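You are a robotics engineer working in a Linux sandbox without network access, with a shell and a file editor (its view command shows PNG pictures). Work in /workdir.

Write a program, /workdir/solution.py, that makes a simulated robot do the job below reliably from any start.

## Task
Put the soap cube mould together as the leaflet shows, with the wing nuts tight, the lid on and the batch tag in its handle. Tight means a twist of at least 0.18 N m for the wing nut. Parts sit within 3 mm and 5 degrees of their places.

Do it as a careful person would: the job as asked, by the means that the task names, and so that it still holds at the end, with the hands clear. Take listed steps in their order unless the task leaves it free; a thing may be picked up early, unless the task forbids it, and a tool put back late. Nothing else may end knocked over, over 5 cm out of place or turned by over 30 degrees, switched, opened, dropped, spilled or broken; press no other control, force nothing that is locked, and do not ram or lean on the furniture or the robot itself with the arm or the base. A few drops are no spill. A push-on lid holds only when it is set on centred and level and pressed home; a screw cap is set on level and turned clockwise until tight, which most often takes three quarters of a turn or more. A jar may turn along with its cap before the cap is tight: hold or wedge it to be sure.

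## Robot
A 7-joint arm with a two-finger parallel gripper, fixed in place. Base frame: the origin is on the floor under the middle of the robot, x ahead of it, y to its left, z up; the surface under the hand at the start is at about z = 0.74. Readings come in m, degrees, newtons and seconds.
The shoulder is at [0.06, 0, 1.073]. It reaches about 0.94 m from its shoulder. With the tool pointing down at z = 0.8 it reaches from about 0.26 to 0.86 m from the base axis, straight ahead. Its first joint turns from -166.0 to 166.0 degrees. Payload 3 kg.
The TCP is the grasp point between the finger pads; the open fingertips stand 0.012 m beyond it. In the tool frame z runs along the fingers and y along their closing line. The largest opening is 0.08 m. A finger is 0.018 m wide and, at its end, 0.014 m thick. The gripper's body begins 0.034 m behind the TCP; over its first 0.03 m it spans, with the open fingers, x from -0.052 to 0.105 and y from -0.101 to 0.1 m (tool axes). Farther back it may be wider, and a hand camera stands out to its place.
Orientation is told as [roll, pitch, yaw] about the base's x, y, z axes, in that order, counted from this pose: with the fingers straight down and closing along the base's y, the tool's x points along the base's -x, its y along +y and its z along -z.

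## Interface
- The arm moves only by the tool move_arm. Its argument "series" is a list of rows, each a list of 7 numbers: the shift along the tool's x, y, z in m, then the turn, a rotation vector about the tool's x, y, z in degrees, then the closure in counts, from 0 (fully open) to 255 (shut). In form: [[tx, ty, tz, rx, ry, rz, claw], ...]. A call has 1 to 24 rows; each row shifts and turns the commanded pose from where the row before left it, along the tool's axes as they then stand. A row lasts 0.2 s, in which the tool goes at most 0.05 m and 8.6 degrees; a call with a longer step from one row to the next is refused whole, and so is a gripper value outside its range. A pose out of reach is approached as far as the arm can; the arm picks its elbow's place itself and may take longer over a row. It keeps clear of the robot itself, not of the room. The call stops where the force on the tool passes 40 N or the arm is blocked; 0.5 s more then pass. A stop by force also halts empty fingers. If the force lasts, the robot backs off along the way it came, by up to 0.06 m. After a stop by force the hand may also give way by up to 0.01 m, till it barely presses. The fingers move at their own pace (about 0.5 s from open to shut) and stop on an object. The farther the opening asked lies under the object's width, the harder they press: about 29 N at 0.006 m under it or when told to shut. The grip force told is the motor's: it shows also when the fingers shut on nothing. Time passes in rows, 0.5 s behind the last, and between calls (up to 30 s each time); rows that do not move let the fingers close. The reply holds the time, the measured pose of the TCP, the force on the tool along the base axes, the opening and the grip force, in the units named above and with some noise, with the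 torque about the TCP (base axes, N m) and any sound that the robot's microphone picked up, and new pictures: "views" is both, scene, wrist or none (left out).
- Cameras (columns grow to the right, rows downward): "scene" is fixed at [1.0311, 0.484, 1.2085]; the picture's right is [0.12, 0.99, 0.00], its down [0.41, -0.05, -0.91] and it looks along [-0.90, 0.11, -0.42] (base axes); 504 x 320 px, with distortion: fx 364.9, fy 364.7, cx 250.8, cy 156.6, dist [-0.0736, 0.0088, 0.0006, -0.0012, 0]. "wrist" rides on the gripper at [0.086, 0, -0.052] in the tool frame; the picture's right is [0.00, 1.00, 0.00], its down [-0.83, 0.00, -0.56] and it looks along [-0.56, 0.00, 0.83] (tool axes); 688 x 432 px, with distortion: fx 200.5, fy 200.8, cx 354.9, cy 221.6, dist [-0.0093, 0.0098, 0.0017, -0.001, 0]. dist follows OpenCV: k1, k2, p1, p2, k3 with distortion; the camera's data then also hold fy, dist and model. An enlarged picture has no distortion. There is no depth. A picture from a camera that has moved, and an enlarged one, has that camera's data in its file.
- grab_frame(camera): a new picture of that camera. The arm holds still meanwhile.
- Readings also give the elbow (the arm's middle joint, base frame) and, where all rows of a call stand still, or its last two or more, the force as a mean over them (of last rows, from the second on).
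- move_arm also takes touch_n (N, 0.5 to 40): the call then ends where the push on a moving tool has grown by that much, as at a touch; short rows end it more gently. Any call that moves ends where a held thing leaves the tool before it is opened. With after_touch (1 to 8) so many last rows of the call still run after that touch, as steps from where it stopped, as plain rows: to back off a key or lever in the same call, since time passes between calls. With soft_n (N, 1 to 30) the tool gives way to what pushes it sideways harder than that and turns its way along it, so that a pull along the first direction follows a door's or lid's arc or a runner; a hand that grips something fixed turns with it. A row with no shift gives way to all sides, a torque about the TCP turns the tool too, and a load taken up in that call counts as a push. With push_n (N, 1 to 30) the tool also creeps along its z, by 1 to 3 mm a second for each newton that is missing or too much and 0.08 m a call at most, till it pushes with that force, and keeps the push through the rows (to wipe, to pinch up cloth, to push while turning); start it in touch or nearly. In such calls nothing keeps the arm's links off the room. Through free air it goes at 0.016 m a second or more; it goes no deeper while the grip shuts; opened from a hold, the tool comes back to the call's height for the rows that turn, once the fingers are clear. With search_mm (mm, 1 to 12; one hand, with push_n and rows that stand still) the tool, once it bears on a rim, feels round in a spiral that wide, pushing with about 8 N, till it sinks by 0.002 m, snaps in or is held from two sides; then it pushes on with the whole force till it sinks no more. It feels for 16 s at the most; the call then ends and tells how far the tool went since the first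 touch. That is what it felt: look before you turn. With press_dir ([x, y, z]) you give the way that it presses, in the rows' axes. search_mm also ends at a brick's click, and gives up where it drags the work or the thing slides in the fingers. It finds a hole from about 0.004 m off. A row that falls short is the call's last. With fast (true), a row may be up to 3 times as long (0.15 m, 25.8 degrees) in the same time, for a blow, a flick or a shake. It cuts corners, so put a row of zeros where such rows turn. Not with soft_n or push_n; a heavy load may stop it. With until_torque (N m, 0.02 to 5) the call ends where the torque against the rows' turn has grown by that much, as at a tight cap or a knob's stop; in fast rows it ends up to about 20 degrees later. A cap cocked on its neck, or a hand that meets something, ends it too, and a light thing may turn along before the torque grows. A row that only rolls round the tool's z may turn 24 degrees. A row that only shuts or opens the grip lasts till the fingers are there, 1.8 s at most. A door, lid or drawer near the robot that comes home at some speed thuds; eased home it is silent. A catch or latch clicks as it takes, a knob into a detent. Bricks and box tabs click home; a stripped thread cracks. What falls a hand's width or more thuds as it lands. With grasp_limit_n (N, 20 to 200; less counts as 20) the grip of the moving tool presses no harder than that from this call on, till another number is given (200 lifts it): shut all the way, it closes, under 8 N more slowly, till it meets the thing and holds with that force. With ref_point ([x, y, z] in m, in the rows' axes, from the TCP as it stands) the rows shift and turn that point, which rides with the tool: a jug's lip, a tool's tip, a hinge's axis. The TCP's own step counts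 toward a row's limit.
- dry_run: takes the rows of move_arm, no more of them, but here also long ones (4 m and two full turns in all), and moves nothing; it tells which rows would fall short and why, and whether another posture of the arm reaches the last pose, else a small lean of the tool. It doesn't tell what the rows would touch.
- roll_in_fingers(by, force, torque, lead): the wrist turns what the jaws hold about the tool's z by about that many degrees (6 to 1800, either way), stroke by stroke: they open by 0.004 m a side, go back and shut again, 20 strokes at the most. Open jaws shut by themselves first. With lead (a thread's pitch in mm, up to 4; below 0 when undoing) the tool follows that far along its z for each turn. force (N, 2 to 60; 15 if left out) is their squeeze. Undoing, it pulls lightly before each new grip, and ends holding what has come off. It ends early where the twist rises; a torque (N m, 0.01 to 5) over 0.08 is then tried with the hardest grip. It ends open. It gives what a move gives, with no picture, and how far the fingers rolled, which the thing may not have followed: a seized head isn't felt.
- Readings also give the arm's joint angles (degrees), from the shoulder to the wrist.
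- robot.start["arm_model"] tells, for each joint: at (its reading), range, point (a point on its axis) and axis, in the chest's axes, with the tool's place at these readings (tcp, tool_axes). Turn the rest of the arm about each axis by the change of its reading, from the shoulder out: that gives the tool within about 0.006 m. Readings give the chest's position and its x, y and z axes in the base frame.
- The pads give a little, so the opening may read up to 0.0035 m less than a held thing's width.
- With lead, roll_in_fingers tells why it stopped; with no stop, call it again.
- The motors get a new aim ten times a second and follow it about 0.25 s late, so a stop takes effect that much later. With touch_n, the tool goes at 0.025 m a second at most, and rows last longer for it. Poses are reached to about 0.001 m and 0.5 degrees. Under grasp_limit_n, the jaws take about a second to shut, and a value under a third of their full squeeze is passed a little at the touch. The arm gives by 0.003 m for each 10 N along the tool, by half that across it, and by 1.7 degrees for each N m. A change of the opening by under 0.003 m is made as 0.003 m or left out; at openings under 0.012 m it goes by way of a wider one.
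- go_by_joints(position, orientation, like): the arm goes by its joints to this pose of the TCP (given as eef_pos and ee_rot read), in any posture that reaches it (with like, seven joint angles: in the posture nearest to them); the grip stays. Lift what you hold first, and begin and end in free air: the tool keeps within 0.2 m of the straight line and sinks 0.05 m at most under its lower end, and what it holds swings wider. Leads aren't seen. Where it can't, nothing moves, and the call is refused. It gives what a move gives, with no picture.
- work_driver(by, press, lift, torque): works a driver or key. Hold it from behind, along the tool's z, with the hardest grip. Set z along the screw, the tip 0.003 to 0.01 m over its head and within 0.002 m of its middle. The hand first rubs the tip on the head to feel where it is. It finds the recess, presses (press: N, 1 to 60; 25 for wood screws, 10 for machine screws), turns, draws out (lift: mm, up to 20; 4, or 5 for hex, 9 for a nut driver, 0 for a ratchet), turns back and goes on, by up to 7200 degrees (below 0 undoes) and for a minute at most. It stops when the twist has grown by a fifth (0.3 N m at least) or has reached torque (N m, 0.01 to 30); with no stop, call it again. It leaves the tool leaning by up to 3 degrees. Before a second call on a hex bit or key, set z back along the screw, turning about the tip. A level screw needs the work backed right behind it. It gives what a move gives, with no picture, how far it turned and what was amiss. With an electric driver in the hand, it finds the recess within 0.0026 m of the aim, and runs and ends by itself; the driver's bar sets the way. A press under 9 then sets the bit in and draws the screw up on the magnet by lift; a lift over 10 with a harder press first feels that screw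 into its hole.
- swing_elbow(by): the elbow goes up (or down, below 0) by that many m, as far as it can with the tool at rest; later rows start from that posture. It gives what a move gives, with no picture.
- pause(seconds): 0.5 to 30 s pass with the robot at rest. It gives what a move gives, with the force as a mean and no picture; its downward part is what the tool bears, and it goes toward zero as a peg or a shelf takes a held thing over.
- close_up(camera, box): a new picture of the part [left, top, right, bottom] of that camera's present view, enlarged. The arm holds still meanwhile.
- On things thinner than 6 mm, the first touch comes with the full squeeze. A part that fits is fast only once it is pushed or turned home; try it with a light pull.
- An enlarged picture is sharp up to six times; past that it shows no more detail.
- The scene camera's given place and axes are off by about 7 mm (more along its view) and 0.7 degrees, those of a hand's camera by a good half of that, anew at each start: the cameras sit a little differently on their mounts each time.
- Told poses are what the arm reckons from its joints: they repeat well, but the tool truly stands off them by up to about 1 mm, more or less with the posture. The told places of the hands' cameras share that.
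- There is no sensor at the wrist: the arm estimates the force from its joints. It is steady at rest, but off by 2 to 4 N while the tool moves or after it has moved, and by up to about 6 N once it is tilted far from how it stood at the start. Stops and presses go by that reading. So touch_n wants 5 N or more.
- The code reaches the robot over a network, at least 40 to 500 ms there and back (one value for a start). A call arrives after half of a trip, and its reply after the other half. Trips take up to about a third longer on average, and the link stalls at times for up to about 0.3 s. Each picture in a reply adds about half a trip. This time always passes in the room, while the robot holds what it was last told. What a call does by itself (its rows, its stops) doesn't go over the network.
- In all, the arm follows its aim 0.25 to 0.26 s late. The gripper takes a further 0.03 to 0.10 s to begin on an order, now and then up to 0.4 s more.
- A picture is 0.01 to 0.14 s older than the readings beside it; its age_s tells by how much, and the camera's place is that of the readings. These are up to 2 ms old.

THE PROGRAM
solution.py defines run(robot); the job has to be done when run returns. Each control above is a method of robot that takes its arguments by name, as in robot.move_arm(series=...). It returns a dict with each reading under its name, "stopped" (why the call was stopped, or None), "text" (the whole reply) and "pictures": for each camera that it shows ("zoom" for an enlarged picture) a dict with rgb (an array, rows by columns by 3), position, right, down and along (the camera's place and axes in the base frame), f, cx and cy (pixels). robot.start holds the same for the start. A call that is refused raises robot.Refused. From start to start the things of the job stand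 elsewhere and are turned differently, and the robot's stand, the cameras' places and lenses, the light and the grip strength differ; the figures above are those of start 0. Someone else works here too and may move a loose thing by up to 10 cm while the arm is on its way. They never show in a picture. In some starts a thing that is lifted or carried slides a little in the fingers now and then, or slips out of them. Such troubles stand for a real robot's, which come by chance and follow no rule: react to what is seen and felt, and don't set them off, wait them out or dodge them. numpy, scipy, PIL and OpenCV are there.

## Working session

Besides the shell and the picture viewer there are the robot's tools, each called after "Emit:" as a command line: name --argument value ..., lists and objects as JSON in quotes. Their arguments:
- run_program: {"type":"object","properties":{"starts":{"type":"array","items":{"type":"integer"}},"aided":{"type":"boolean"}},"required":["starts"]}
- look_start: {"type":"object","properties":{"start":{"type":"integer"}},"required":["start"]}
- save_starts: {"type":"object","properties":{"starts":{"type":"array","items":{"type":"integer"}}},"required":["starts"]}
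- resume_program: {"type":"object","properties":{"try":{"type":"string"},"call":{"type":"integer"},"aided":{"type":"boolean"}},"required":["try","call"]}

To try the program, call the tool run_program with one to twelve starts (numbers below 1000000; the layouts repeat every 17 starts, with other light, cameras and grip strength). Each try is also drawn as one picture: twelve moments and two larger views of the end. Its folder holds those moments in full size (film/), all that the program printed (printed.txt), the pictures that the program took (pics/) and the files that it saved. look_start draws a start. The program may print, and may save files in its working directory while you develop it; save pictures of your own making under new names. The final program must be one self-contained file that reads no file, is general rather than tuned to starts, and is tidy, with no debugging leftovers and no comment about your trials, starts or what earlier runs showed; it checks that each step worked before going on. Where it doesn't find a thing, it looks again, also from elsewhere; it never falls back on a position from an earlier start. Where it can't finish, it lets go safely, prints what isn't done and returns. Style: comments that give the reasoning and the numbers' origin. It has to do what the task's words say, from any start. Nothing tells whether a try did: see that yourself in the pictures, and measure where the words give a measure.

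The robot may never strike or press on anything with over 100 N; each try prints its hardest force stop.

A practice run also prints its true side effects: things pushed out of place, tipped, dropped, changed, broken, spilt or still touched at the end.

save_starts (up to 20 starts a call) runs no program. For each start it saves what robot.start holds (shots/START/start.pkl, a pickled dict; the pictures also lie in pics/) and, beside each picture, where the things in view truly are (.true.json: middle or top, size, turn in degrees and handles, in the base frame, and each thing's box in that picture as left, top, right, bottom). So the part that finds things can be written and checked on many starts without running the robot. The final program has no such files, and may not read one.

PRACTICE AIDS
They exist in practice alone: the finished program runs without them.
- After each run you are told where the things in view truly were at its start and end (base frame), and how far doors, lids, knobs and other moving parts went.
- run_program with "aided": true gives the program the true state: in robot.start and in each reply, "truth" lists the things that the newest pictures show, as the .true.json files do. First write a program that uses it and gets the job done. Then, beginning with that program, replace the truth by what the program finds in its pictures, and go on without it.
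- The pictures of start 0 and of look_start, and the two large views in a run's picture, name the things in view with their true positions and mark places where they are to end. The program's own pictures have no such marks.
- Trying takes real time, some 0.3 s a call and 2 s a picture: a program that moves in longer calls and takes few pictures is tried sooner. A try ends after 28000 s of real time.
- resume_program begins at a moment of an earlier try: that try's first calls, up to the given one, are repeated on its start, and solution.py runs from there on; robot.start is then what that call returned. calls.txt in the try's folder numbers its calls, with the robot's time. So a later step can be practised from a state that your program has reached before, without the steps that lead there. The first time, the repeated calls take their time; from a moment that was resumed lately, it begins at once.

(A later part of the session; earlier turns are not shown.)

```bash
cd /workdir && cat src/d_arm.py src/e_find.py
```

```text
# ---------------------------------------------------------------------------------------- the arm

class Trouble(Exception):
    """A step that didn't work."""


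def tool_pose(position, yaw):
    """The tool pointing straight down; its hand camera then looks along `yaw`."""
    return standing(position, yaw) @ DOWN


def tool_yaw(tool):
    return yaw_of(tool @ DOWN)


class Arm:
    """Motion in the base frame, and the cameras' pictures as views."""
    ROW_SHIFT, ROW_TURN = 0.045, 8.0  # a little under what a row may do
    WIDEST = 0.08
    # From the arm's model: shoulder to wrist at full stretch, wrist to the last axis, and along that to the TCP.
    STRETCH, WRIST_OFFSET, HAND_LENGTH = 0.7194, 0.088, 0.207
    EASY_SPARE = 0.15  # the spare reach about midway between the robot's body and full stretch
    # A held wall hangs 50 mm under the TCP and a move by joints may sink 50 mm; the studs are 97 mm high.
    TRAVEL_HEIGHT = TABLE + 0.21
    # The mast on the robot's stand, and a way for the hand that keeps 25 mm off it: behind it, then over the shoulder.
    MAST = (-0.17, 0.175)
    ROUND_MAST = ((-0.28, 0.33, 1.1), (-0.28, 0.2, 1.12), (-0.28, 0.1, 1.2), (-0.23, 0.01, 1.25), (-0.12, 0.01, 1.25),
                  (0, 0.08, 1.25), (0.1, 0.3, 1.2))

    def __init__(self, robot):
        self.robot, self.claw, self.load = robot, 0, None
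        self.barred = []  # poses to which the arm found no way
        self._read(robot.start)
        self.aim = self.tool  # the commanded pose, from which the rows count
        self.model = {name: np.array(entry) for name, entry in robot.start['arm_model'].items()
                      if name in ('at', 'range', 'point', 'axis', 'tcp', 'tool_axes')}
        self.chest = pose(robot.start['chest position'], np.array(robot.start['chest axes']).T)
        self.shoulder = apply(self.chest, self.model['point'][0])
        self.wrist_range = self.model['range'][6]
        self.lenses = robot.start['pictures']
        self.told_mount = inv(self.tool) @ told_camera(self.lenses['wrist'])
        # The hand camera in the tool's frame and the scene camera in the base frame; both are calibrated later.
        self.mount, self.room_camera = self.told_mount, told_camera(self.lenses['scene'])

    def _read(self, reply):
        self.tool = pose(reply['eef_pos'], Rotation.from_euler('xyz', reply['ee_rot'], degrees=True).as_matrix()) @ DOWN
        self.force, self.torque = np.array(reply['wrist_force']), np.array(reply['wrist_torque'])
        self.opening, self.joints = reply['gripper_width'], np.array(reply['joint angles'])
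        self.reply = reply
        stopped = reply['stopped'] or ('a row fell short' if 'out of reach' in reply['text'] else None)
        if stopped:
            dbg('   stopped:', stopped[:70], self.force, self.torque, self.opening * 1e3)
            self.aim = self.tool
        return stopped

    def call(self, control, **arguments):
        try:
            return getattr(self.robot, control)(**arguments)
        except self.robot.Refused as refusal:
            raise Trouble(f'{control} was refused: {refusal}') from None

    # What the arm can reach

    def spare_reach(self, tool):
        """How far the arm is from its full stretch; below zero the pose is out of reach."""
        to_last_joint = tool[:3, 3] - self.HAND_LENGTH * tool[:3, 2] - self.shoulder
        along = to_last_joint @ tool[:3, 2]
        across = np.sqrt(to_last_joint @ to_last_joint - along ** 2)
        return self.STRETCH - np.hypot(along, across - self.WRIST_OFFSET)

    def bearing(self, point):
        return heading(point - self.shoulder)

    def wrist_angle(self, tool):
        """The last joint's angle with the elbow straight up, within the turn that centres on its range."""
        middle = np.mean(self.wrist_range)
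        return middle + wrap(self.bearing(tool[:3, 3]) - tool_yaw(tool) - middle)

    def wrist_room(self, tool):
        """Degrees that the last joint has left to its nearer stop."""
        angle = self.wrist_angle(tool)
        return min(angle - self.wrist_range[0], self.wrist_range[1] - angle)

    def tool_at(self, joints):
        model, chain = self.model, self.chest
        turns = Rotation.from_rotvec(unit(model['axis']) * (joints - model['at'])[:, None], degrees=True).as_matrix()
        for point, rotation in zip(model['point'], turns):
            chain = chain @ pose(point - rotation @ point, rotation)
        return chain @ pose(model['tcp'], model['tool_axes'].T)

    def posture(self, tool):
        """Joint angles with the elbow up that suit a pose; None if there are none.

        Under a tool that leans far the joints keep 15 degrees off their stops, and neither the elbow nor the
        forearm is turned over: between such postures the arm often has no way.
        """
        usual = np.array([self.bearing(tool[:3, 3]), 25, 0, 105, 0, 50, self.wrist_angle(tool)])
        if tilt_of(tool @ DOWN) < 28:
            return usual if self.wrist_room(tool) > 6 else None
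        low, high = (self.model['range'] + (15, -15)).T
        high[1] += 13  # at full stretch the upper arm comes down close to its stop
        low[[2, 4]], high[[2, 4]] = (-10, -75), (10, 75)

        def misfits(joints):
            return to_step(inv(tool) @ self.tool_at(joints)) / np.repeat((MM, 0.2), 3)

        result = least_squares(misfits, np.clip(usual, low + 1, high - 1), bounds=(low, high), max_nfev=30)
        return result.x if np.abs(result.fun).max() < 1 else None

    def reaches(self, tool):
        """The arm stops 0.6 mm short of full stretch, and a closer look can move a part by 2 mm."""
        barred = any(np.linalg.norm((tool - other)[:2, 3]) < 0.06 and abs(wrap(tool_yaw(tool) - tool_yaw(other))) < 60
                     for other in self.barred)
        return not barred and self.spare_reach(tool) > 2.5 * MM and self.posture(tool) is not None

    def within_reach(self, tool):
        """The pose, drawn in towards the shoulder as far as that is needed."""
        inward = turn('z', self.bearing(tool[:3, 3]))[:3, 0] * -MM
        while self.spare_reach(tool) < 2 * MM:
            tool = shift(*inward) @ tool
        return tool

    def overhead(self, tool):
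        return self.within_reach(raised(tool, max(0.0, self.TRAVEL_HEIGHT - tool[2, 3])))

    # Motion

    def unhook(self):
        """The arm can begin with the mast in the hollow of its forearm, 90 mm from the wrist. No move by joints
        leads out of that. The way round is slow and ends at a touch, as the room may be close behind the stand."""
        hollow = apply(self.chest, self.model['point'][4] - 0.09 * self.model['axis'][4])
        if np.linalg.norm(hollow[:2] - self.MAST) < 0.085:
            if self.move(*(tool_pose(point, 0) for point in self.ROUND_MAST), speed=0.1, touch_n=15):
                raise Trouble('the arm did not get round its mast')

    def fly(self, target, like):
        """A move through free air, by the joints.

        The mast on the robot's stand can be in the way of the usual posture; then any will do. Where none
        does, later plans keep off that pose.
        """
        orientation = Rotation.from_matrix((target @ DOWN)[:3, :3]).as_euler('xyz', degrees=True)
        for posture in ({'like': [float(angle) for angle in like]}, {}):
            with contextlib.suppress(Trouble):
                reply = self.call('go_by_joints', position=target[:3, 3].tolist(), orientation=orientation.tolist(), **posture)
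                self.aim = target
                return self._read(reply)
        self.barred.append(target)
        raise Trouble('the arm found no way to a pose')

    def rows(self, steps, **options):
        """Runs steps that count in the tool's own frame. Returns why the arm stopped, if it did."""
        for first in range(0, len(steps), 24):
            batch = steps[first:first + 24]
            reply = self.call('move_arm', series=[[*map(float, step), self.claw] for step in batch], **options)
            for step in batch:
                self.aim = self.aim @ from_step(step)
            stopped = self._read(reply)
            if stopped:
                return stopped
        return None

    def follow(self, path, rest=0, **options):
        """One row for each pose. Rows of rest at the end let the arm settle from 0.7 mm to 0.3 mm."""
        steps = [to_step(inv(a) @ b) for a, b in zip([self.aim, *path], path)]
        return self.rows(steps + [np.zeros(6)] * rest, **options)

    def move(self, *targets, speed=0.15, **options):
        """Straight moves from one target to the next."""
        path = [self.aim]
        for target in targets:
            start, whole = path[-1], to_step(inv(path[-1]) @ target)
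            count = int(max(1, np.ceil(np.linalg.norm(whole[:3]) / min(self.ROW_SHIFT, 0.2 * speed)),
                            np.ceil(np.linalg.norm(whole[3:]) / self.ROW_TURN)))
            path += [start @ from_step(whole * (k + 1) / count) for k in range(count)]
        return self.follow(path[1:], **options)

    def roll(self, degrees, pace=23.5, rest=0, **options):
        """Turns about the tool's own axis, clockwise from above, by `pace` degrees a row at the most."""
        count = int(np.ceil(abs(degrees) / pace))
        return self.rows([np.r_[np.zeros(5), degrees / count]] * count + [np.zeros(6)] * rest, **options)

    def rise(self):
        if self.aim[2, 3] < self.TRAVEL_HEIGHT - 0.005:
            return self.move(self.overhead(self.aim))
        return None

    def travel(self, target, then=None):
        """Up, across and down to a pose in free air, in a posture that suits the pose that is to follow."""
        like = self.posture(target if then is None else then)
        if like is None:
            raise Trouble('the wrist has no room for a pose')
        stopped = self.rise() or self.fly(self.overhead(target), like) or self.move(target, rest=1)
        if stopped:
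            raise Trouble(f'the arm was stopped on its way: {stopped}')

    def jaws(self, opening, **options):
        self.claw = int(np.clip(round(255 * (1 - opening / self.WIDEST)), 0, 255))
        self.rows([np.zeros(6)], **options)

    def grip(self, opening):
        """Shuts the jaws, and keeps in mind where the load came from and how wide they were."""
        self.jaws(0)
        self.load = self.aim, opening

    def release(self):
        _, opening = self.load
        self.load = None
        self.jaws(opening)

    def holds(self, width):
        """The pads give, so the opening may read 3.5 mm under the width."""
        return max(width - 3.5 * MM, 0.5 * MM) < self.opening < width + 2 * MM

    # Pictures

    def _picture(self, name, camera, points):
        """A picture, enlarged as far as it still shows these points (six times at the most)."""
        whole = View(self.lenses[name], camera)
        pixels = np.clip(whole.project(points), 0, whole.extent)
        low, high = pixels.min(axis=0), pixels.max(axis=0)
        half = whole.extent / 2 * np.clip(np.max((high - low + 12) / whole.extent), 1 / 6, 1)
        middle = np.clip((low + high) / 2, half, whole.extent - half)
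        return self.call('close_up', camera=name, box=np.r_[middle - half, middle + half].tolist())['pictures']['zoom']

    def look(self, points):
        picture = self._picture('wrist', self.tool @ self.mount, points)
        tool = told_camera(picture) @ inv(self.told_mount)
        return View(picture, tool @ self.mount, tool, self.opening)

    def look_from_room(self, points):
        return View(self._picture('scene', self.room_camera, points), self.room_camera, self.tool, self.opening)

    def viewpoint(self, point, yaw, away, lean=0.0, slant=20.0):
        """The tool's pose from which the hand camera sees a point `slant` degrees ahead of straight down."""
        tool = turn('z', yaw) @ turn('y', lean) @ DOWN
        sight = (turn('z', yaw) @ turn('y', -slant))[:3, :3] @ (0, 0, -away)
        return self.within_reach(shift(*(point - sight - tool[:3, :3] @ self.mount[:3, 3])) @ tool)


# ------------------------------------------------------------------------------ finding the things

# The colours of faces that point up, against the white of the base's liner, as the logarithms of
# red / green, blue / green and green. Light and shade change the first two by about 0.04 only.
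TONES = {BASE: (0.42, -0.29, -0.73), LONG_WALL: (0.1, -0.19, -0.06), SHORT_WALL: (0.1, -0.19, -0.06),
         LONG_DIVIDER: (0, 0, 0), SHORT_DIVIDER: (-0.36, 0.34, -0.5), BAR: (0.19, -0.08, -1.0),
         LID: (0.44, -0.27, -0.9), TAG: (0.1, -0.6, -0.04)}
# The height of each part's top face, and a line along it that has the part's colour: (half length, y), all in mm.
TOP_FACES = {BASE: (0, 100, 75), LONG_WALL: (50, 110, 0), SHORT_WALL: (50, 60, 0), LONG_DIVIDER: (44, 100, 0),
             SHORT_DIVIDER: (44, 60, 0), BAR: (10, 55, 0), LID: (LID_HEIGHT, 42, 6), TAG: (50, 34, 0)}


class LevelMap:
    """Views laid onto one level plane. What lies in that plane falls on the same spot in all of them."""
    PITCH = 2 * MM

    def __init__(self, views, frame, half_size):
        if not views:
            raise Trouble('the arm got to no place to look from')
        self.corner = frame @ shift(*np.negative(half_size))
        x, y = np.meshgrid(*(np.arange(-half, half, self.PITCH) for half in half_size))
        self.points = apply(frame, np.stack([x, y, 0 * x], axis=-1))
        self.colours, weights, edges = [], [], []
        for view in views:
            pixels = view.project(self.points)
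            colours = view.sample(pixels)
            # The sixth power leaves each spot to the two or three views that are nearest to it.
            weights.append(view.shows(pixels) / np.sum((self.points - view.eye) ** 2, axis=-1) ** 3)
            # An edge is kept as its doubled direction, which is the same for dark to light and light to dark.
            down, across = np.gradient(colours, axis=(0, 1))
            doubled = np.sum((across + 1j * down) ** 2, axis=-1) / (np.linalg.norm(colours, axis=-1) + 40) ** 2
            edges.append(doubled / (np.abs(doubled) + 0.04 ** 2))
            self.colours.append(colours)
        self.weights = np.array(weights) / (np.sum(weights, axis=0) + 1e-9)
        self.edges = np.sum(self.weights * edges, axis=0)

    def likeness(self, tone, white, tolerance=0.1):
        """How like this colour each spot is, 0 to 1."""
        red, green, blue = np.moveaxis(np.log((np.array(self.colours) + 2) / white), -1, 0)
        misfit = ((red - green - tone[0]) ** 2 + (blue - green - tone[1]) ** 2) / tolerance ** 2 + ((green - tone[2]) / 0.5) ** 2
        return np.sum(self.weights * np.exp(-0.5 * misfit), axis=0).astype(np.float32)

    def outside(self, likeness):
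        """How far each spot lies outside the outline of the largest patch of a colour."""
        patches, _ = ndimage.label(ndimage.uniform_filter(likeness, 5) > 0.4)
        if not patches.any():
            raise Trouble('the table was not seen')
        outline = ConvexHull(self.points[patches == 1 + np.argmax(np.bincount(patches.ravel())[1:])][:, :2]).equations
        return np.max(self.points[..., :2] @ outline[:, :2].T + outline[:, 2], axis=-1)

    def mean_over(self, chart, points, values):
        """For each spot: the mean of the chart at these points around it, each times its value."""
        cells = np.rint(points[:, 1::-1] / self.PITCH).astype(int)
        half = np.abs(cells).max(axis=0)
        kernel = np.zeros(2 * half + 1, np.float32)
        np.add.at(kernel, tuple((cells + half).T), values / len(cells))
        return cv2.filter2D(chart, -1, kernel, borderType=cv2.BORDER_CONSTANT)

    def guesses(self, shape, white, tolerance=0.1):
        """Places for a part whose top face lies in this plane, the likeliest first."""
        level, half_length, y = np.array(TOP_FACES[shape]) * MM
        on_top = (np.abs(shape.points[:, 2] - level) < MM) & (shape.reaches[:, 2] == 0)
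        outline, along = shape.points[on_top], shape.reaches[on_top]
        # An edge's colour step lies across it, hence the minus.
        facing = -np.cos(2 * np.arctan2(along[:, 1], along[:, 0]))
        inside = np.array(list(itertools.product(np.linspace(-half_length, half_length, 15), (-y, y), [0])))
        likeness = self.likeness(TONES[shape], white, tolerance)
        # The ends of the face move by 3 mm from one yaw to the next.
        yaws = np.linspace(0, 180, 2 * int(np.pi / 2 * np.abs(outline[:, 0]).max() / (3 * MM)), endpoint=False)
        best, best_yaw = np.zeros(likeness.shape), np.zeros(likeness.shape)
        for yaw in yaws:
            edges = np.real(self.edges * np.exp(-2j * np.radians(yaw))).astype(np.float32)
            score = (self.mean_over(edges, apply(turn('z', yaw), outline), facing)
                     * self.mean_over(likeness, apply(turn('z', yaw), inside), 1.0))
            best_yaw[score > best] = yaw
            best = np.maximum(best, score)
        while best.max() > 0.04:
            spot = np.unravel_index(np.argmax(best), best.shape)
            place = standing(self.points[spot] - (0, 0, level), yaw_of(self.corner) + best_yaw[spot])
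            yield place
            best[np.all(np.abs(apply(inv(place), self.points)[..., :2]) < (half_length / 2, 0.012), axis=-1)] = 0


def nearest_views(views, place, count):
    showing = [view for view in views if view.inside(view.project(place[:3, 3]))]
    return sorted(showing, key=lambda view: np.linalg.norm(view.eye - place[:3, 3]))[:count]


def fit_standing(part, views, others):
    """Fits a part that stands on the table. A wall's grooves tell which way round it is; a plate leans in its rack."""
    spread = (0.005, 0.005, 0.7 * MM, 3 if part.shape in RACKED else 0.2, 0.3, 1.5)
    ways = BOTH_WAYS if part.shape in (LONG_WALL, SHORT_WALL) else BOTH_WAYS[:1]
    others = [*others, Part(RACK, part.place)] if part.shape in RACKED else others
    fits = (fit_part(Part(part.shape, part.place @ way), views, spread, (0.009, 0.009, 0, 0, 0, 2), others) for way in ways)
    return max(fits, key=lambda fit: fit.support)


def find_parts(shape, views, floor, half_size, white, known):
    """The parts of a shape that stand on this floor (a pose) and in no known part, the clearest first."""
    chart, known = LevelMap(views, raised(floor, TOP_FACES[shape][0] * MM), half_size), list(known)
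    for place in itertools.islice(chart.guesses(shape, white), 10):
        if Part(shape, place).gap_to(known) > -MM:
            fit = fit_standing(Part(shape, place), nearest_views(views, place, 2), known)
            if fit.support > 0.6:
                known.append(Part(shape, upright(fit.place)))
                yield known[-1]


MAT_THICKNESS, REST_HEIGHT, RACK_HEIGHT = 9 * MM, 8 * MM, 12 * MM
STEEL, MAT, TABLE_TOP = (0, 0, -0.5), (-0.24, -0.04, -0.8), (0.18, -0.28, -0.4)
NUT_MIDDLE = shift(z=9 * MM)
NUT_HULL = NUT.points[ConvexHull(NUT.points).vertices]


class Ground:
    """What a round of views shows of the table: its heights, the bare spots of the mat, and where nuts may be."""

    def __init__(self, views, floor, half_size, white, known):
        chart = LevelMap(views, floor, half_size)
        mat, table = (chart.likeness(tone, white, 0.07) for tone in (MAT, TABLE_TOP))
        ground = np.maximum(mat, table)
        # What isn't the colour of the ground there is taken for a rack, except along the blurred rims.
        off_table, off_mat = chart.outside(ground), chart.outside(mat)
        covered = (ndimage.median_filter(np.where(off_mat < -0.008, mat, ground), 5) < 0.3) & (off_table < -0.008)
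        heights = np.select([off_table > 0.003, covered, off_mat > 0.003], [-1, RACK_HEIGHT, -MAT_THICKNESS])
        self.chart, self.heights = chart, ndimage.maximum_filter(heights, 7)
        # A bare spot has 20 mm of mat all round; its room is how far the nearest higher thing is.
        bare, room = (ndimage.distance_transform_edt(level)[::8, ::8] * chart.PITCH for level in (self.heights == 0, self.heights <= 0))
        self.bare, self.room = chart.points[::8, ::8][bare > 0.02], room[bare > 0.02]
        # A nut is a small grey patch with mat or table all round it, rather than part of a large thing.
        ring = np.array([turn('z', angle)[:3, 0] * 0.026 for angle in range(0, 360, 10)])
        score = ndimage.gaussian_filter(chart.likeness(STEEL, white, 0.07), 5 * MM / chart.PITCH)
        score *= chart.mean_over(ground, ring, 1.0) ** 2 * np.where(ndimage.grey_opening(heights, 30) > 0, 0.3, 1)
        self.spots = []
        while score.max() > 0.06:
            spot = chart.points[np.unravel_index(np.argmax(score), score.shape)]
            hidden = any(view.hidden(spot[None], np.concatenate([view.hand, *map(Part.solids, known)]))
                         for view in nearest_views(views, pose(spot), 1))
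            if not hidden and not any(part.stands_over(spot, 0.004) for part in known):
                self.spots.append(spot)
            score[np.linalg.norm(chart.points - spot, axis=-1) < 0.018] = 0

    def headroom(self, points):
        """How far the points stay over the ground, at the least."""
        cells = np.rint(apply(inv(self.chart.corner), points)[:, 1::-1] / self.chart.PITCH).astype(int)
        return np.min(points[:, 2] - self.chart.corner[2, 3] - self.heights[tuple(np.clip(cells, 0, np.subtract(self.heights.shape, 1)).T)])


def nut_turns(pitch):
    """All the ways that a nut may lie, about `pitch` degrees apart."""
    for tilt in np.linspace(0, 180, round(180 / pitch) + 1):
        for side in np.linspace(0, 360, max(1, round(360 / pitch * np.sin(np.radians(tilt)))), endpoint=False):
            for spin in np.arange(0, 180, pitch):
                yield turn('z', side) @ turn('y', tilt) @ turn('z', spin)


def fit_nut(views, spot, levels, others):
    """A nut near this spot, however it lies, with its lowest point at one of these levels.

    Every way of lying gets votes from the edges in the views; the best few are then fitted.
    """
    slides = np.array(list(itertools.product(*[np.linspace(-0.012, 0.012, 15)] * 2, np.array(levels) - levels[0])))
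    charts = []
    for view in views:
        per_mm = view.focal[0] * MM / np.linalg.norm(spot - view.eye)
        down, across = np.gradient(cv2.GaussianBlur(view.rgb, None, 0.3 * per_mm), axis=(0, 1))
        doubled = np.sum((across + 1j * down) ** 2, axis=-1) * (per_mm / (np.linalg.norm(view.rgb, axis=-1) + 40)) ** 2
        edges = ndimage.gaussian_filter(doubled / (np.abs(doubled) + 0.08 ** 2), 0.5 * per_mm).astype(np.complex64)
        charts.append((view, edges, np.rint(view.project(spot + slides) - view.project(spot)).astype(int)))
    ranked = []
    for way in nut_turns(13):
        place = shift(*(spot - apply(way, NUT_MIDDLE[:3, 3]))) @ way
        place = raised(place, levels[0] - apply(place, NUT_HULL)[:, 2].min())
        votes = np.zeros(len(slides))
        for view, edges, offsets in charts:
            middles, halves = NUT.edges(apply(inv(place), view.eye))
            pixels = view.project(apply(place, middles))
            along = (view.project(apply(place, middles + halves)) - pixels) @ (1, 1j)
            seen = ~view.hidden(apply(place, middles), Part(NUT, place).solids())
            column, row = np.clip(np.rint(pixels[seen]).astype(int) + offsets[:, None], 0, view.extent - 1).T
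            # A piece that finds no edge counts against the way, or the one with the most pieces would win.
            votes += np.real(-np.conj(along[seen] ** 2) / np.abs(along[seen] ** 2 + 1e-9) @ edges[row, column]) - 0.2 * seen.sum()
        ranked.append((votes.max(), shift(*slides[np.argmax(votes)]) @ place))
    ranked.sort(key=lambda entry: -entry[0])
    fits = [refit_nut(place, views, others) for _, place in ranked[:12]]
    return max(fits, key=lambda fit: fit.merit_of(fit.parts))


def refit_nut(place, views, others):
    for _ in range(2):
        fit = Fit(views, [Freedom([Part(NUT, place)], (0.002, 0.002, 0.002, 8, 8, 8), pivot=place @ NUT_MIDDLE)], others)
        place = fit.place
    return fit
```

```bash
cd /workdir && cat src/f_plan.py src/g_bench.py
```

```text
# ------------------------------------------------------------------------------- seats and grasps

BOTH_WAYS = (np.eye(4), turn('z', 180))


class Seat:
    """Where a part belongs on the base (mm, degrees), the kind of part that guides it there, and the
    height at which it meets that guide. A part without grooves may go in either way round."""

    def __init__(self, shape, position, yaw, guide, entry, either_way=False):
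        self.shape, self.guide, self.entry = shape, guide, (entry - position[2]) * MM
        self.place = standing(np.array(position) * MM, yaw)
        # The studs have a ledge 12 mm under their tips. At `past` a part has passed all that can catch it.
        self.ledge = self.entry - 0.012 if shape in (LONG_WALL, BAR) else np.inf
        self.past = self.entry - (0.017 if guide is BASE else 0.008)
        self.ways = BOTH_WAYS if either_way else BOTH_WAYS[:1]


LID_LEVEL = LINER + DIVIDER_HEIGHT  # its ribs rest on the dividers
# The leaflet's steps. Of a pair the far one goes first. The short walls aim 0.3 mm inward, at the lead-in.
WALLS_AND_DIVIDERS = [
    *(Seat(LONG_WALL, (0, side * STUD_Y, 0), 90 - 90 * side, BASE, STUD_TOP) for side in (1, -1)),
    *(Seat(SHORT_WALL, (side * (END_GROOVE_X - 0.3), 0, 0), -90 * side, LONG_WALL, WALL_HEIGHT) for side in (1, -1)),
    *(Seat(LONG_DIVIDER, (0, y, LINER), 0, SHORT_WALL, WALL_HEIGHT, True) for y in CROSS_Y[::-1]),
    *(Seat(SHORT_DIVIDER, (x, 0, LINER), 90, LONG_WALL, WALL_HEIGHT, True) for x in CROSS_X)]
BARS = [Seat(BAR, (side * STUD_X, 0, WALL_HEIGHT), 90, BASE, STUD_TOP, True) for side in (1, -1)]
NUTS = [Seat(NUT, (i * STUD_X, j * STUD_Y, WALL_HEIGHT + BAR_HEIGHT), 0, BASE, STUD_TOP)
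        for i, j in ((1, 1), (-1, -1), (-1, 1), (1, -1))]
LID_AND_TAG = [Seat(LID, (0, 0, LID_LEVEL), 0, BASE, WALL_HEIGHT + BAR_HEIGHT, True),
               Seat(TAG, (0, 0, LID_LEVEL + LID_HEIGHT - SLOT_DEPTH), 0, LID, LID_LEVEL + LID_HEIGHT, True)]

# How each part is held (mm): the width between the pads, the TCP's height over the part's foot, and how
# far off the middle the grasp may be. The pads lie 12 to 17 mm deep; on a bar they stay over the short wall.
HOLDS = {LONG_WALL: (20, 45, 30), SHORT_WALL: (11.7, 46, 45), LONG_DIVIDER: (3, 42, 80), SHORT_DIVIDER: (3, 42, 40),
         BAR: (35.8, 15, 20), LID: (19, 30, 30), TAG: (2.2, 48, 20)}
RACKED, RACK_LEAN = (LONG_DIVIDER, SHORT_DIVIDER, TAG), 12  # the slots are 5.7 mm wide and 12 mm deep


class Grasp:
    """The tool on a part: `along` it from its middle, the camera at one end or the other, pitched about
    the closing line. For more reach it may come rolled over; the part then lines up with the pads.
    For more room under the hand it may grip `higher` than is usual."""

    def __init__(self, shape, along, end, pitch, roll, higher):
        self.shape, self.along, self.end, self.pitch, self.roll = shape, along, end, pitch, roll
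        self.width, self.height = HOLDS[shape][0] * MM, HOLDS[shape][1] * MM + higher
        self.opening = self.width + 11 * MM
        self.awkwardness = (along / 0.04) ** 2 + (pitch / 9) ** 2 + (roll / 3) ** 2 + higher / MM

    @property
    def tool(self):
        """The tool in the frame of the part that it holds."""
        return shift(self.along, 0, self.height) @ turn('y', self.pitch) @ turn('z', self.end) @ DOWN

    def at(self, place):
        """The tool's pose for taking the part. A plate leans with it, about the middle of its rack's slot."""
        lean = np.clip(self.roll, -RACK_LEAN, RACK_LEAN) if self.shape in RACKED else 0
        leaning = place @ shift(z=4 * MM) @ turn('x', lean) @ shift(z=self.height - 4 * MM)
        return leaning @ turn('x', self.roll - lean) @ shift(z=-self.height) @ self.tool


@functools.lru_cache
def grasps_for(shape):
    rolls, highers = (range(-18, 19, 2), (0, 4 * MM)) if shape is not BAR else ((0,), (0,))
    grid = itertools.product(np.linspace(-1, 1, 11) * HOLDS[shape][2] * MM, (0, 180), range(-28, 29, 4), rolls, highers)
    return [Grasp(shape, *choice) for choice in grid]


def hand_gap(tool, opening, parts):
    near = [part for part in parts if distance(part.place, tool) < 0.3]
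    return Part(draw_hand(round(opening / MM)), tool).gap_to(near)


def grasps_on(arm, part, around):
    """The grasps on a part that the arm reaches with the hand clear of the parts around, the plainest first."""
    # With the camera at one end the last joint may be near its stop, which leaves it no room to go on.
    cramped = {end: max(0, 30 - arm.wrist_room(part.place @ turn('z', end) @ DOWN)) for end in (0, 180)}
    for grasp in sorted(grasps_for(part.shape), key=lambda grasp: grasp.awkwardness + cramped[grasp.end] / 5):
        tool = grasp.at(part.place)
        if arm.reaches(tool) and hand_gap(tool, grasp.opening, around) > 1.5 * MM:
            yield grasp


def plan(arm, part, target, ways, entry, around):
    """The plainest grasp that also serves at the target, with the way round that the part goes there."""
    # Of two ways round, the one with the smaller swing keeps the part's ends off the surroundings.
    ways = sorted(ways, key=lambda way: abs(wrap(yaw_of(target @ way) - yaw_of(part.place))))
    for grasp in grasps_on(arm, part, around):
        for way in ways:
            tool = target @ way @ grasp.tool
            if arm.reaches(tool) and arm.reaches(raised(tool, entry + 5 * MM)) and hand_gap(tool, grasp.opening, around) > MM:
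                return grasp, way
    raise Trouble(f'no grasp on the {part.shape.name} is within reach')


# ------------------------------------------------------------------------------ keeping track of things

KIT = {LONG_WALL: 2, LID: 1, BAR: 2, TAG: 1, SHORT_DIVIDER: 4, SHORT_WALL: 2, LONG_DIVIDER: 2, NUT: 4}
# The kit is laid out along the base, mostly in front of it. The search takes in the table's whole length.
FIELD_MIDDLE, FIELD = shift(y=-0.05), (0.66, 0.32)


class Bench:
    """What is known of the things on the table, and the looks that keep that up to date."""

    def __init__(self, arm):
        self.arm, self.base, self.mat = arm, None, None
        self.white = np.full(3, 160.0)  # a usual white, until the liner has been seen
        self.loose = []  # parts on the table, in the robot's frame
        self.built = []  # parts in the mould, in the base's frame
        self.ground, self.rounds = None, 0

    def mould(self, base=None):
        base = self.base if base is None else base
        return [Part(BASE, base), *(Part(part.shape, base @ part.place) for part in self.built)]

    def outline(self):
        return apply(self.base, BASE.corners())

    def around(self, part=None):
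        return [other for other in self.loose if other is not part] + self.mould()

    def look_down(self, point, yaw, away=0.36):
        """A wide view from straight above a point, or none if the arm can't get there."""
        arm = self.arm
        try:
            arm.travel(arm.viewpoint(point, yaw, away, lean=20, slant=0))
        except Trouble:
            return []
        corners = [(i * 0.7 * away, j * 1.1 * away, 0) for i in (-1, 1) for j in (-1, 1)]
        return [arm.look(apply(standing(point, yaw), corners))]

    def find_base(self):
        """The scene camera says roughly where the base is; failing that, the hand camera goes round."""
        arm = self.arm
        level = TABLE + MAT_THICKNESS + BASE_HEIGHT * MM
        in_reach = shift(*arm.shoulder[:2], level)
        bearings = arm.bearing(arm.tool[:3, 3]) + np.array([0, 40, -40, 80, -80])
        overviews = (view for bearing in bearings
                     for view in self.look_down(apply(in_reach @ turn('z', bearing), (0.6, 0, 0)), bearing, 0.42))
        for overview in itertools.chain([View(arm.lenses['scene'], arm.room_camera)], overviews):
            for guess in itertools.islice(LevelMap([overview], in_reach, (0.9, 0.9)).guesses(BASE, self.white, 0.2), 2):
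                views = self.look_down(guess[:3, 3], arm.bearing(guess[:3, 3])) or [overview]
                for place in itertools.islice(LevelMap(views, guess, (0.25, 0.25)).guesses(BASE, self.white, 0.2), 1):
                    fit = fit_part(Part(BASE, place), views, (0.01, 0.01, 0.01, 1, 1, 2), (0.008, 0.008, 0.012, 0, 0, 2))
                    dbg('base', guess[:3, 3] * 1e3, yaw_of(guess), fit.place[:3, 3] * 1e3, yaw_of(fit.place), fit.support)
                    if fit.support > 0.6:
                        # Both ways round are alike; its y is taken to point away from the robot.
                        across = arm.bearing(place[:3, 3]) - 90
                        self.base = standing(fit.place[:3, 3], across + wrap(yaw_of(fit.place) - across, 180))
                        return
        raise Trouble('the base was not found')

    def calibrate(self):
        """Six views of the base, turned and leaning against each other, show how the hand camera sits."""
        arm, views = self.arm, []
        for yaw, lean, slant in ((0, 0, 20), (0, 20, 0), (90, -20, 42), (90, 0, 20), (180, 20, 0), (180, 0, 20)):
            with contextlib.suppress(Trouble):
                arm.travel(arm.viewpoint(self.base[:3, 3], yaw_of(self.base) + yaw, 0.26, lean, slant))
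                views.append(arm.look(self.outline()))
        base, arm.mount = calibrate(views, self.base, arm.mount)
        self.base = upright(base)
        self.mat = raised(self.base, -BASE_HEIGHT * MM)
        liner = apply(self.base, np.outer(np.linspace(-0.08, 0.08, 21), (1, 0, 0)))
        self.white = np.median([view.sample(view.project(liner)[None]) for view in views], axis=(0, 1, 2))
        view = arm.look_from_room(apply(self.base, 1.3 * BASE.corners()))
        spread = (0.01, 0.01, 0.01, 0.7, 0.7, 0.7)
        fit = fit_part(Part(BASE, self.base), [view], spread, (0.025, 0.025, 0.02, 0, 0, 0))
        fit = fit_part(Part(BASE, fit.place), [view], spread, (0.004, 0.004, 0.004, 0, 0, 1.5))
        dbg('room camera', mmdeg(to_step(inv(self.base) @ fit.place)), fit.support, self.white)
        if fit.support > 0.4:
            arm.room_camera = self.base @ inv(fit.place) @ arm.room_camera

    def find_mould(self):
        """Finds the mould again, which someone may have pushed. It is known by its long walls, if it has any."""
        views = next(filter(None, (self.look_down(self.base[:3, 3], yaw_of(self.base) + yaw, 0.4) for yaw in (90, 45, 135))), [])
        marks = [part for part in self.built if part.shape is LONG_WALL] or [Part(BASE, np.eye(4))]
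        chart = LevelMap(views, raised(self.base, TOP_FACES[marks[0].shape][0] * MM), (0.32, 0.28))
        guesses = [place @ way @ inv(mark.place) for place in itertools.islice(chart.guesses(marks[0].shape, self.white), 3)
                   for way in BOTH_WAYS for mark in marks]
        fits = [Fit(views, [Freedom(self.mould(base), (0.005, 0.005, 0.001, 0.15, 0.15, 2), (0.008, 0.008, 0, 0, 0, 2))])
                for base in [self.base, *guesses] if abs(wrap(yaw_of(base) - yaw_of(self.base))) < 90]
        best = max(fits, key=lambda fit: fit.support)
        dbg('  mould again', mmdeg(to_step(inv(self.base) @ best.place)), [round(fit.support, 2) for fit in fits])
        if best.support < 0.4:
            raise Trouble('the mould was not found again')
        self.base = standing((*best.place[:2, 3], self.base[2, 3]), yaw_of(best.place))

    def look_round(self):
        """A row of views along the table. Every other round is taken from between and beyond the last one's places."""
        self.rounds += 1
        xs, y = ((-0.36, -0.18, 0, 0.18, 0.36), -0.07) if self.rounds % 2 else ((-0.42, -0.27, -0.09, 0.09, 0.27, 0.45), -0.11)
        return [view for x in xs for view in self.look_down(apply(self.mat, (x, y, 0)), yaw_of(self.mat) + 90)]

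    def missing(self, shape):
        return KIT[shape] - sum(part.shape is shape for part in self.built + self.loose)

    def survey(self, with_nuts=False):
        """Finds the parts that aren't in the mould yet. Nuts need a closer look, which waits till they are wanted."""
        views = []
        for _ in range(2):
            views += self.look_round()
            self.loose = []
            for shape in (shape for shape in KIT if shape is not NUT):
                # A bar lies on its rests or on the other bar; what has been moved may be off the mat.
                levels = (REST_HEIGHT, REST_HEIGHT + BAR_HEIGHT * MM, 0, -MAT_THICKNESS) if shape is BAR else (0, -MAT_THICKNESS)
                found = (part for level in levels for part in
                         find_parts(shape, views, raised(self.mat @ FIELD_MIDDLE, level), FIELD, self.white, self.around()))
                for part in itertools.islice(found, self.missing(shape)):
                    self.loose.append(part)
            if with_nuts:
                self.ground = Ground(views, self.mat @ FIELD_MIDDLE, FIELD, self.white, self.around())
                dbg('spots', *[apply(inv(self.base), spot)[:2].round(3) * 1e3 for spot in self.ground.spots[:7]])
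                spots = (spot for spot in self.ground.spots[:7] if not any(part.stands_over(spot, 0.008) for part in self.loose))
                for nut in itertools.islice(filter(None, map(self.measure_nut, spots)), self.missing(NUT)):
                    self.loose.append(nut)
            dbg('survey', len(views), 'views, missing', [shape.name for shape in KIT if self.missing(shape)])
            if not any(self.missing(shape) for shape in KIT if with_nuts or shape is not NUT):
                return

    def measure_nut(self, spot, levels=None):
        """The nut at this spot, from two views 40 degrees apart; None if there is none."""
        arm, views = self.arm, []
        for side in (-45, 45):
            arm.travel(arm.viewpoint(spot, arm.bearing(spot) + side, 0.28, slant=28))
            views.append(arm.look(spot + 0.035 * np.r_[np.eye(3), -np.eye(3)]))
        if levels is None:
            levels = self.mat[2, 3] - np.array([1, 0.5, 0]) * MAT_THICKNESS
        fit = fit_nut(views, spot, levels, self.around())
        dbg('  nut', fit.place[:3, 3] * 1e3, 'tilt', tilt_of(fit.place), 'xtilt', np.degrees(np.arcsin(fit.place[2, 0])), 'yaw', yaw_of(fit.place), 'low', apply(fit.place, NUT_HULL)[:, 2].min() * 1e3, fit.support)
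        return Part(NUT, fit.place) if fit.support > 0.6 else None

    def look_at_mould(self, part):
        """Both cameras on the mould and one more part; each sees well across the other's line of sight."""
        points = np.concatenate([self.outline(), part.corners()])
        return [self.arm.look(points), self.arm.look_from_room(points)]

    def fit_mould(self, views, freedom, least=0.35):
        """Fits the mould and one more part together, so that the cameras' errors cancel between them."""
        mould = self.mould()
        freedoms = [Freedom(mould, (0.003, 0.003, 0.001, 0.15, 0.15, 1), (0.004, 0.004, 0, 0, 0, 1))]
        freedoms += [Freedom(mould + freedom.parts, (0.001, 0.001, 0.001, 0.15, 0.15, 0.15), view=view) for view in views[1:]]
        # Built parts have some 0.6 mm of play.
        freedoms += [Freedom([part], (0.3 * MM, 0.3 * MM, 0, 0, 0, 0.12)) for part in mould[1:]]
        fit = Fit(views, [*freedoms, freedom])
        dbg('  mould', mmdeg(freedoms[0].step), fit.support_of(mould), '| part', mmdeg(freedom.step), fit.support_of(freedom.parts), fit.found(freedom.parts)[1])
        if fit.support_of(mould) < least:
            raise Trouble('the mould is not where it was')
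        return fit

    def adopt(self, fit):
        """Keeps what a fit found of the mould. Returns the base as the hand camera saw it; the height
        and level that are kept are the calibrated ones."""
        base = fit.place
        for part, seen in zip(self.built, fit.parts[1:]):
            part.place = inv(base) @ fit.place_of(seen)
        self.base = standing((*base[:2, 3], self.base[2, 3]), yaw_of(base))
        return base

    def bring(self, shape, in_hand, place):
        """Brings a held part to this place in the base's frame, wherever the mould is by now, and sees both."""
        arm = self.arm
        arm.travel(arm.within_reach(self.base @ place @ inv(in_hand)))
        # In its place the mould shows 0.8 of its edges or more, until the lid is on; shifted along itself, up to 0.7.
        with contextlib.suppress(Trouble):
            return self.see_in_hand(shape, in_hand, least=0.4 if shape in (LID, TAG) else 0.75)
        self.find_mould()
        arm.travel(arm.within_reach(self.base @ place @ inv(in_hand)))
        return self.see_in_hand(shape, in_hand)

    def see_in_hand(self, shape, in_hand, least=0.35):
        """The base as the hand camera sees it, and the held part's pose in the tool's frame.

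        Mostly a part is where it was gripped. It can also have slid between the pads; that is only
        believed where it explains clearly more edges.
        """
        views = self.look_at_mould(Part(shape, self.arm.tool @ in_hand))
        tool = views[0].tool
        best, most = None, 0
        # Each guess is a turn between the pads and how far to search from there.
        for swing, search in ((0, None), (0, (0.01, 0, 0.01, 0, 8, 0)), *((swing, (0.01, 0, 0.01, 0, 8, 0)) for swing in (14, -14, 28, -28))):
            if swing and best.support_of(best.parts[-1:]) > 0.65:
                break
            held = Part(shape, tool @ turn('y', swing) @ in_hand)
            slack, swivel = (0.006, 5) if search else (0.7 * MM, 0.4)
            fit = self.fit_mould(views, Freedom([held], (slack, 0.7 * MM, slack, 0.5, swivel, 0.5), search, tool), least)
            if best is None or fit.merit_of([held]) > 1.1 * most + 1.3:
                best, most = fit, fit.merit_of([held])
        if best.support_of(best.parts[-1:]) < 0.45:
            raise Trouble(f'the {shape.name} is not seen in the hand')
        return self.adopt(best), inv(tool) @ best.place_of(best.parts[-1])

    def target(self, seat):
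        """The seat on the base, with each of its ends carried along by the guide that is nearest to it."""
        guides = [part for part in self.built if part.shape is seat.guide]
        if not guides:
            return seat.place
        ends = apply(seat.place, np.outer((-0.5, 0.5), (seat.shape.size[0], 0, 0)))
        for end in ends:
            guide = min(guides, key=lambda part: np.linalg.norm(part.seat[:3, 3] - end))
            end[:] = apply(guide.place @ inv(guide.seat), end)
        return standing((*ends.mean(axis=0)[:2], seat.place[2, 3]), heading(ends[1] - ends[0]))
```

```bash
cd /workdir && cat src/h_build.py src/z_run.py
```

```text
# ------------------------------------------------------------------------- parts that drop into place

class Builder:
    """Takes the parts that drop into their seats, and puts them there."""
    TOUCH = 10  # N; the force reading wanders by up to 4 N in a move
    # A part that catches is lifted a little and let down again, off by these (mm, mm, degrees). The arm
    # meets a pose to about 0.5 mm, which is about the play.
    NUDGES = 2 * ((0, 0, 0), (0, 0, 0), (0, 0, 0), (0, 0.7, 0), (0, -0.7, 0), (0.7, 0, 0), (-0.7, 0, 0), (0, 0, 0.4),
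                  (0, 0, -0.4), (0.7, 0.7, 0), (-0.7, -0.7, 0), (0.7, -0.7, 0), (-0.7, 0.7, 0))
    # On the studs' ledge a part has 1.1 mm of play, twice that under it. Slid to and fro (mm along it, across it
    # and down, at 3 N a mm) it finds the way; the grip's give takes up half of such a stroke.
    ZIGZAG = ((0, 0, -1), (0, 2.5, -2), (0, -2.5, -2.5), (1.5, 2.5, -3), (1.5, -2.5, -3.5), (-1.5, 2.5, -4),
              (-1.5, -2.5, -4.5), (0, 0, -5))

    def __init__(self, arm, bench):
        self.arm, self.bench = arm, bench
        self.doubted = set()  # the kinds of part that seemed shifted, and have been searched for since

    def make_room(self):
        """Beside a standing wall the hand can't get down to a bar, so such a bar is laid on the other one first."""
        arm, bench = self.arm, self.bench
        walls = [Part(seat.shape, bench.base @ seat.place) for seat in WALLS_AND_DIVIDERS if seat.shape is LONG_WALL]
        bars = [part for part in bench.loose if part.shape is BAR]
        shut_in = [bar for bar in bars if not any(grasps_on(arm, bar, walls))]
        if len(shut_in) != 1 or len(bars) != 2:
            return
        bar, lower = shut_in[0], next(part for part in bars if part not in shut_in)
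        target = raised(lower.place, BAR_HEIGHT * MM)
        grasp, way = plan(arm, bar, target, BOTH_WAYS, 0, bench.around(bar))
        self.take(bar, grasp)
        tool = target @ way @ grasp.tool
        arm.travel(raised(tool, 0.01))
        arm.move(raised(tool, -2 * MM), speed=0.025, touch_n=6)
        arm.release()
        bar.place = target @ way

    def put_in(self, seat):
        bench = self.bench
        target = bench.base @ bench.target(seat)

        def effort(part):
            """The upper of two stacked parts goes first, then the one that needs no turning round, then the nearest."""
            swing = min(abs(wrap(yaw_of(target @ way) - yaw_of(part.place))) for way in seat.ways)
            return -round((part.place[2, 3] - bench.mat[2, 3]) / 0.009), swing > 120, distance(part.place, target)

        part = min((part for part in bench.loose if part.shape is seat.shape), key=effort, default=None)
        if part is None:
            raise Trouble(f'no {seat.shape.name} was found')
        grasp, way = plan(self.arm, part, target, seat.ways, seat.entry, bench.around(part))
        dbg('=====', seat.shape.name, 'grasp', round(grasp.along * 1e3), grasp.pitch, grasp.roll, 'yaw', round(tool_yaw(grasp.at(part.place))), 'way', yaw_of(way), 't', self.arm.reply['t'])
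        self.take(part, grasp)
        bench.loose.remove(part)
        self.insert(seat, way, inv(grasp.tool))
        self.arm.release()
        self.check(seat, way)

    def take(self, part, grasp):
        arm, tool = self.arm, grasp.at(part.place)
        # A last look, from over everything and from beside the part: seen edge on, a plate doesn't show where it ends.
        lookouts = (shift(*side * part.place[:3, 1]) @ raised(tool, self.bench.mat[2, 3] + 0.13 - tool[2, 3]) for side in (-0.05, 0.05))
        arm.travel(arm.within_reach(min(lookouts, key=lambda pose: abs(arm.spare_reach(pose) - arm.EASY_SPARE))), tool)
        arm.jaws(0.05)
        fit = fit_standing(part, [arm.look(part.corners())], self.bench.around(part))
        dbg('  part ', mmdeg(fit.freedoms[0].step), fit.support, fit.cross_support, len(fit.weights))
        shifted = fit.cross_support < 0.66 and part.shape not in self.doubted
        if shifted or fit.support < 0.6 or abs(wrap(yaw_of(fit.place) - yaw_of(part.place))) > 90:
            self.doubted.add(part.shape)
            raise Trouble(f'the {part.shape.name} is not where it was')
        part.place = upright(fit.place)
        tool = grasp.at(part.place)
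        arm.jaws(grasp.opening + 0.08 * np.sin(np.radians(abs(grasp.roll))))
        above = map(arm.within_reach, (raised(tool, 0.07), tool @ shift(z=-0.025)))
        if arm.move(*above) or arm.move(tool, speed=0.025, touch_n=self.TOUCH, rest=1):
            raise Trouble(f'the fingers met something beside the {part.shape.name}')
        arm.grip(grasp.opening)
        arm.move(arm.within_reach(tool @ inv(grasp.tool) @ shift(z=0.025) @ grasp.tool), speed=0.04)
        dbg('  lifted', arm.opening * 1e3, arm.force, arm.torque)
        if not arm.holds(grasp.width):
            raise Trouble(f'the fingers missed the {part.shape.name}')

    def insert(self, seat, way, in_hand):
        """Lowers the held part into its seat.

        A part that catches at one end swivels between the pads under less force than the arm can feel.
        So it first goes slowly a little way into its guides, and goes on once both ends are seen to be in.
        """
        arm, bench = self.arm, self.bench
        ends = np.outer((-0.5, 0.5), (seat.shape.size[0], 0, 0))

        def tool_over(base, height, nudge=(0, 0, 0)):
            off = standing((nudge[0] * MM, nudge[1] * MM, height), nudge[2])
            return base @ bench.target(seat) @ off @ way @ inv(in_hand)

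        def higher_end(base):
            return apply(inv(base @ seat.place) @ arm.tool @ in_hand, ends)[:, 2].max()

        base, in_hand = bench.bring(seat.shape, in_hand, raised(bench.target(seat), seat.entry + 0.02) @ way)
        for nudge in self.NUDGES:
            height = min(higher_end(base), seat.entry)
            inside = height < seat.past + 0.003
            start = min(height + 0.003, seat.past) if inside else height + 0.003
            arm.move(arm.within_reach(tool_over(base, start, nudge)), speed=0.06, rest=1)
            if inside:
                # A stop takes effect 0.25 s late, so the last of the way is slow.
                if not arm.move(tool_over(base, 0.004, nudge), speed=0.025, touch_n=self.TOUCH):
                    arm.move(tool_over(base, -0.003, nudge), speed=0.01, touch_n=self.TOUCH)
            elif abs(height - seat.ledge) < 0.003:
                arm.move(*(tool_over(base, seat.ledge + z * MM, np.add(nudge, (x, y, 0))) for x, y, z in self.ZIGZAG),
                         speed=0.007, rest=1)
            else:
                arm.move(tool_over(base, seat.past, nudge), speed=0.012, touch_n=self.TOUCH)
            base, in_hand = bench.see_in_hand(seat.shape, in_hand)
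            dbg('  down ', nudge, mmdeg(to_step(inv(base @ bench.target(seat) @ way) @ arm.tool @ in_hand)), arm.force)
            # The task allows 3 mm, and an end is measured to about 0.8 mm.
            if higher_end(base) < 2.2 * MM:
                return
        arm.move(arm.within_reach(raised(arm.aim, seat.entry + 0.01 - higher_end(base))), speed=0.05)
        raise Trouble(f'the {seat.shape.name} would not go in')

    def check(self, seat, way):
        arm, bench = self.arm, self.bench
        arm.move(arm.within_reach(raised(arm.aim, 0.03)), arm.overhead(arm.aim), rest=1)
        part = Part(seat.shape, bench.base @ bench.target(seat) @ way)
        fit = bench.fit_mould(bench.look_at_mould(part), Freedom([part], (0.001, 0.001, 0.001, 0.7, 0.7, 0.5)))
        found = inv(bench.adopt(fit)) @ fit.place_of(part)
        dbg('  check', mmdeg(to_step(inv(seat.place @ way) @ found)))
        if fit.support_of([part]) < 0.45:
            raise Trouble(f'the {seat.shape.name} has not stayed in its seat')
        bench.built.append(Part(seat.shape, standing((*found[:2, 3], seat.place[2, 3]), yaw_of(found)), seat.place @ way))


# ------------------------------------------------------------------------------------------- the job

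def let_go(arm):
    """Puts what the hand holds back where it came from, and takes the hand up."""
    if arm.load is not None:
        taken_at, _ = arm.load
        if arm.opening > 0.5 * MM:
            with contextlib.suppress(Trouble):
                arm.travel(arm.within_reach(raised(taken_at, 0.025)), taken_at)
                arm.move(raised(taken_at, -0.003), speed=0.02, touch_n=8)
        arm.release()
    arm.rise()


def work(arm, bench, todo):
    builder, nut_fitter = Builder(arm, bench), NutFitter(arm, bench)
    failures = 0
    while todo:
        seat = todo[0]
        dbg(save_state(arm, bench, todo))
        try:
            if seat.shape is LONG_WALL:
                builder.make_room()
            (nut_fitter if seat.shape is NUT else builder).put_in(seat)
        except Trouble as trouble:
            failures += 1
            if failures > 4:
                raise
            print(f'{trouble}; looking again')
            let_go(arm)
            bench.find_mould()
            bench.survey(with_nuts=seat.shape is NUT)
        else:
            failures = 0
            arm.barred.clear()
            todo.pop(0)


def run(robot):
    arm = Arm(robot)
    bench = Bench(arm)
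    todo = [*WALLS_AND_DIVIDERS, *BARS, *NUTS, *LID_AND_TAG]
    try:
        arm.unhook()
        bench.find_base()
        bench.calibrate()
        bench.survey()
        work(arm, bench, todo)
    except Exception as trouble:  # whatever it is, the hand still has to let go safely
        dbg(_tb.format_exc()[-900:] if not isinstance(trouble, Trouble) else '')
        print(f'Stopped: {trouble}. Not done: {", ".join(seat.shape.name for seat in todo)}.')
    with contextlib.suppress(Trouble):
        let_go(arm)
```

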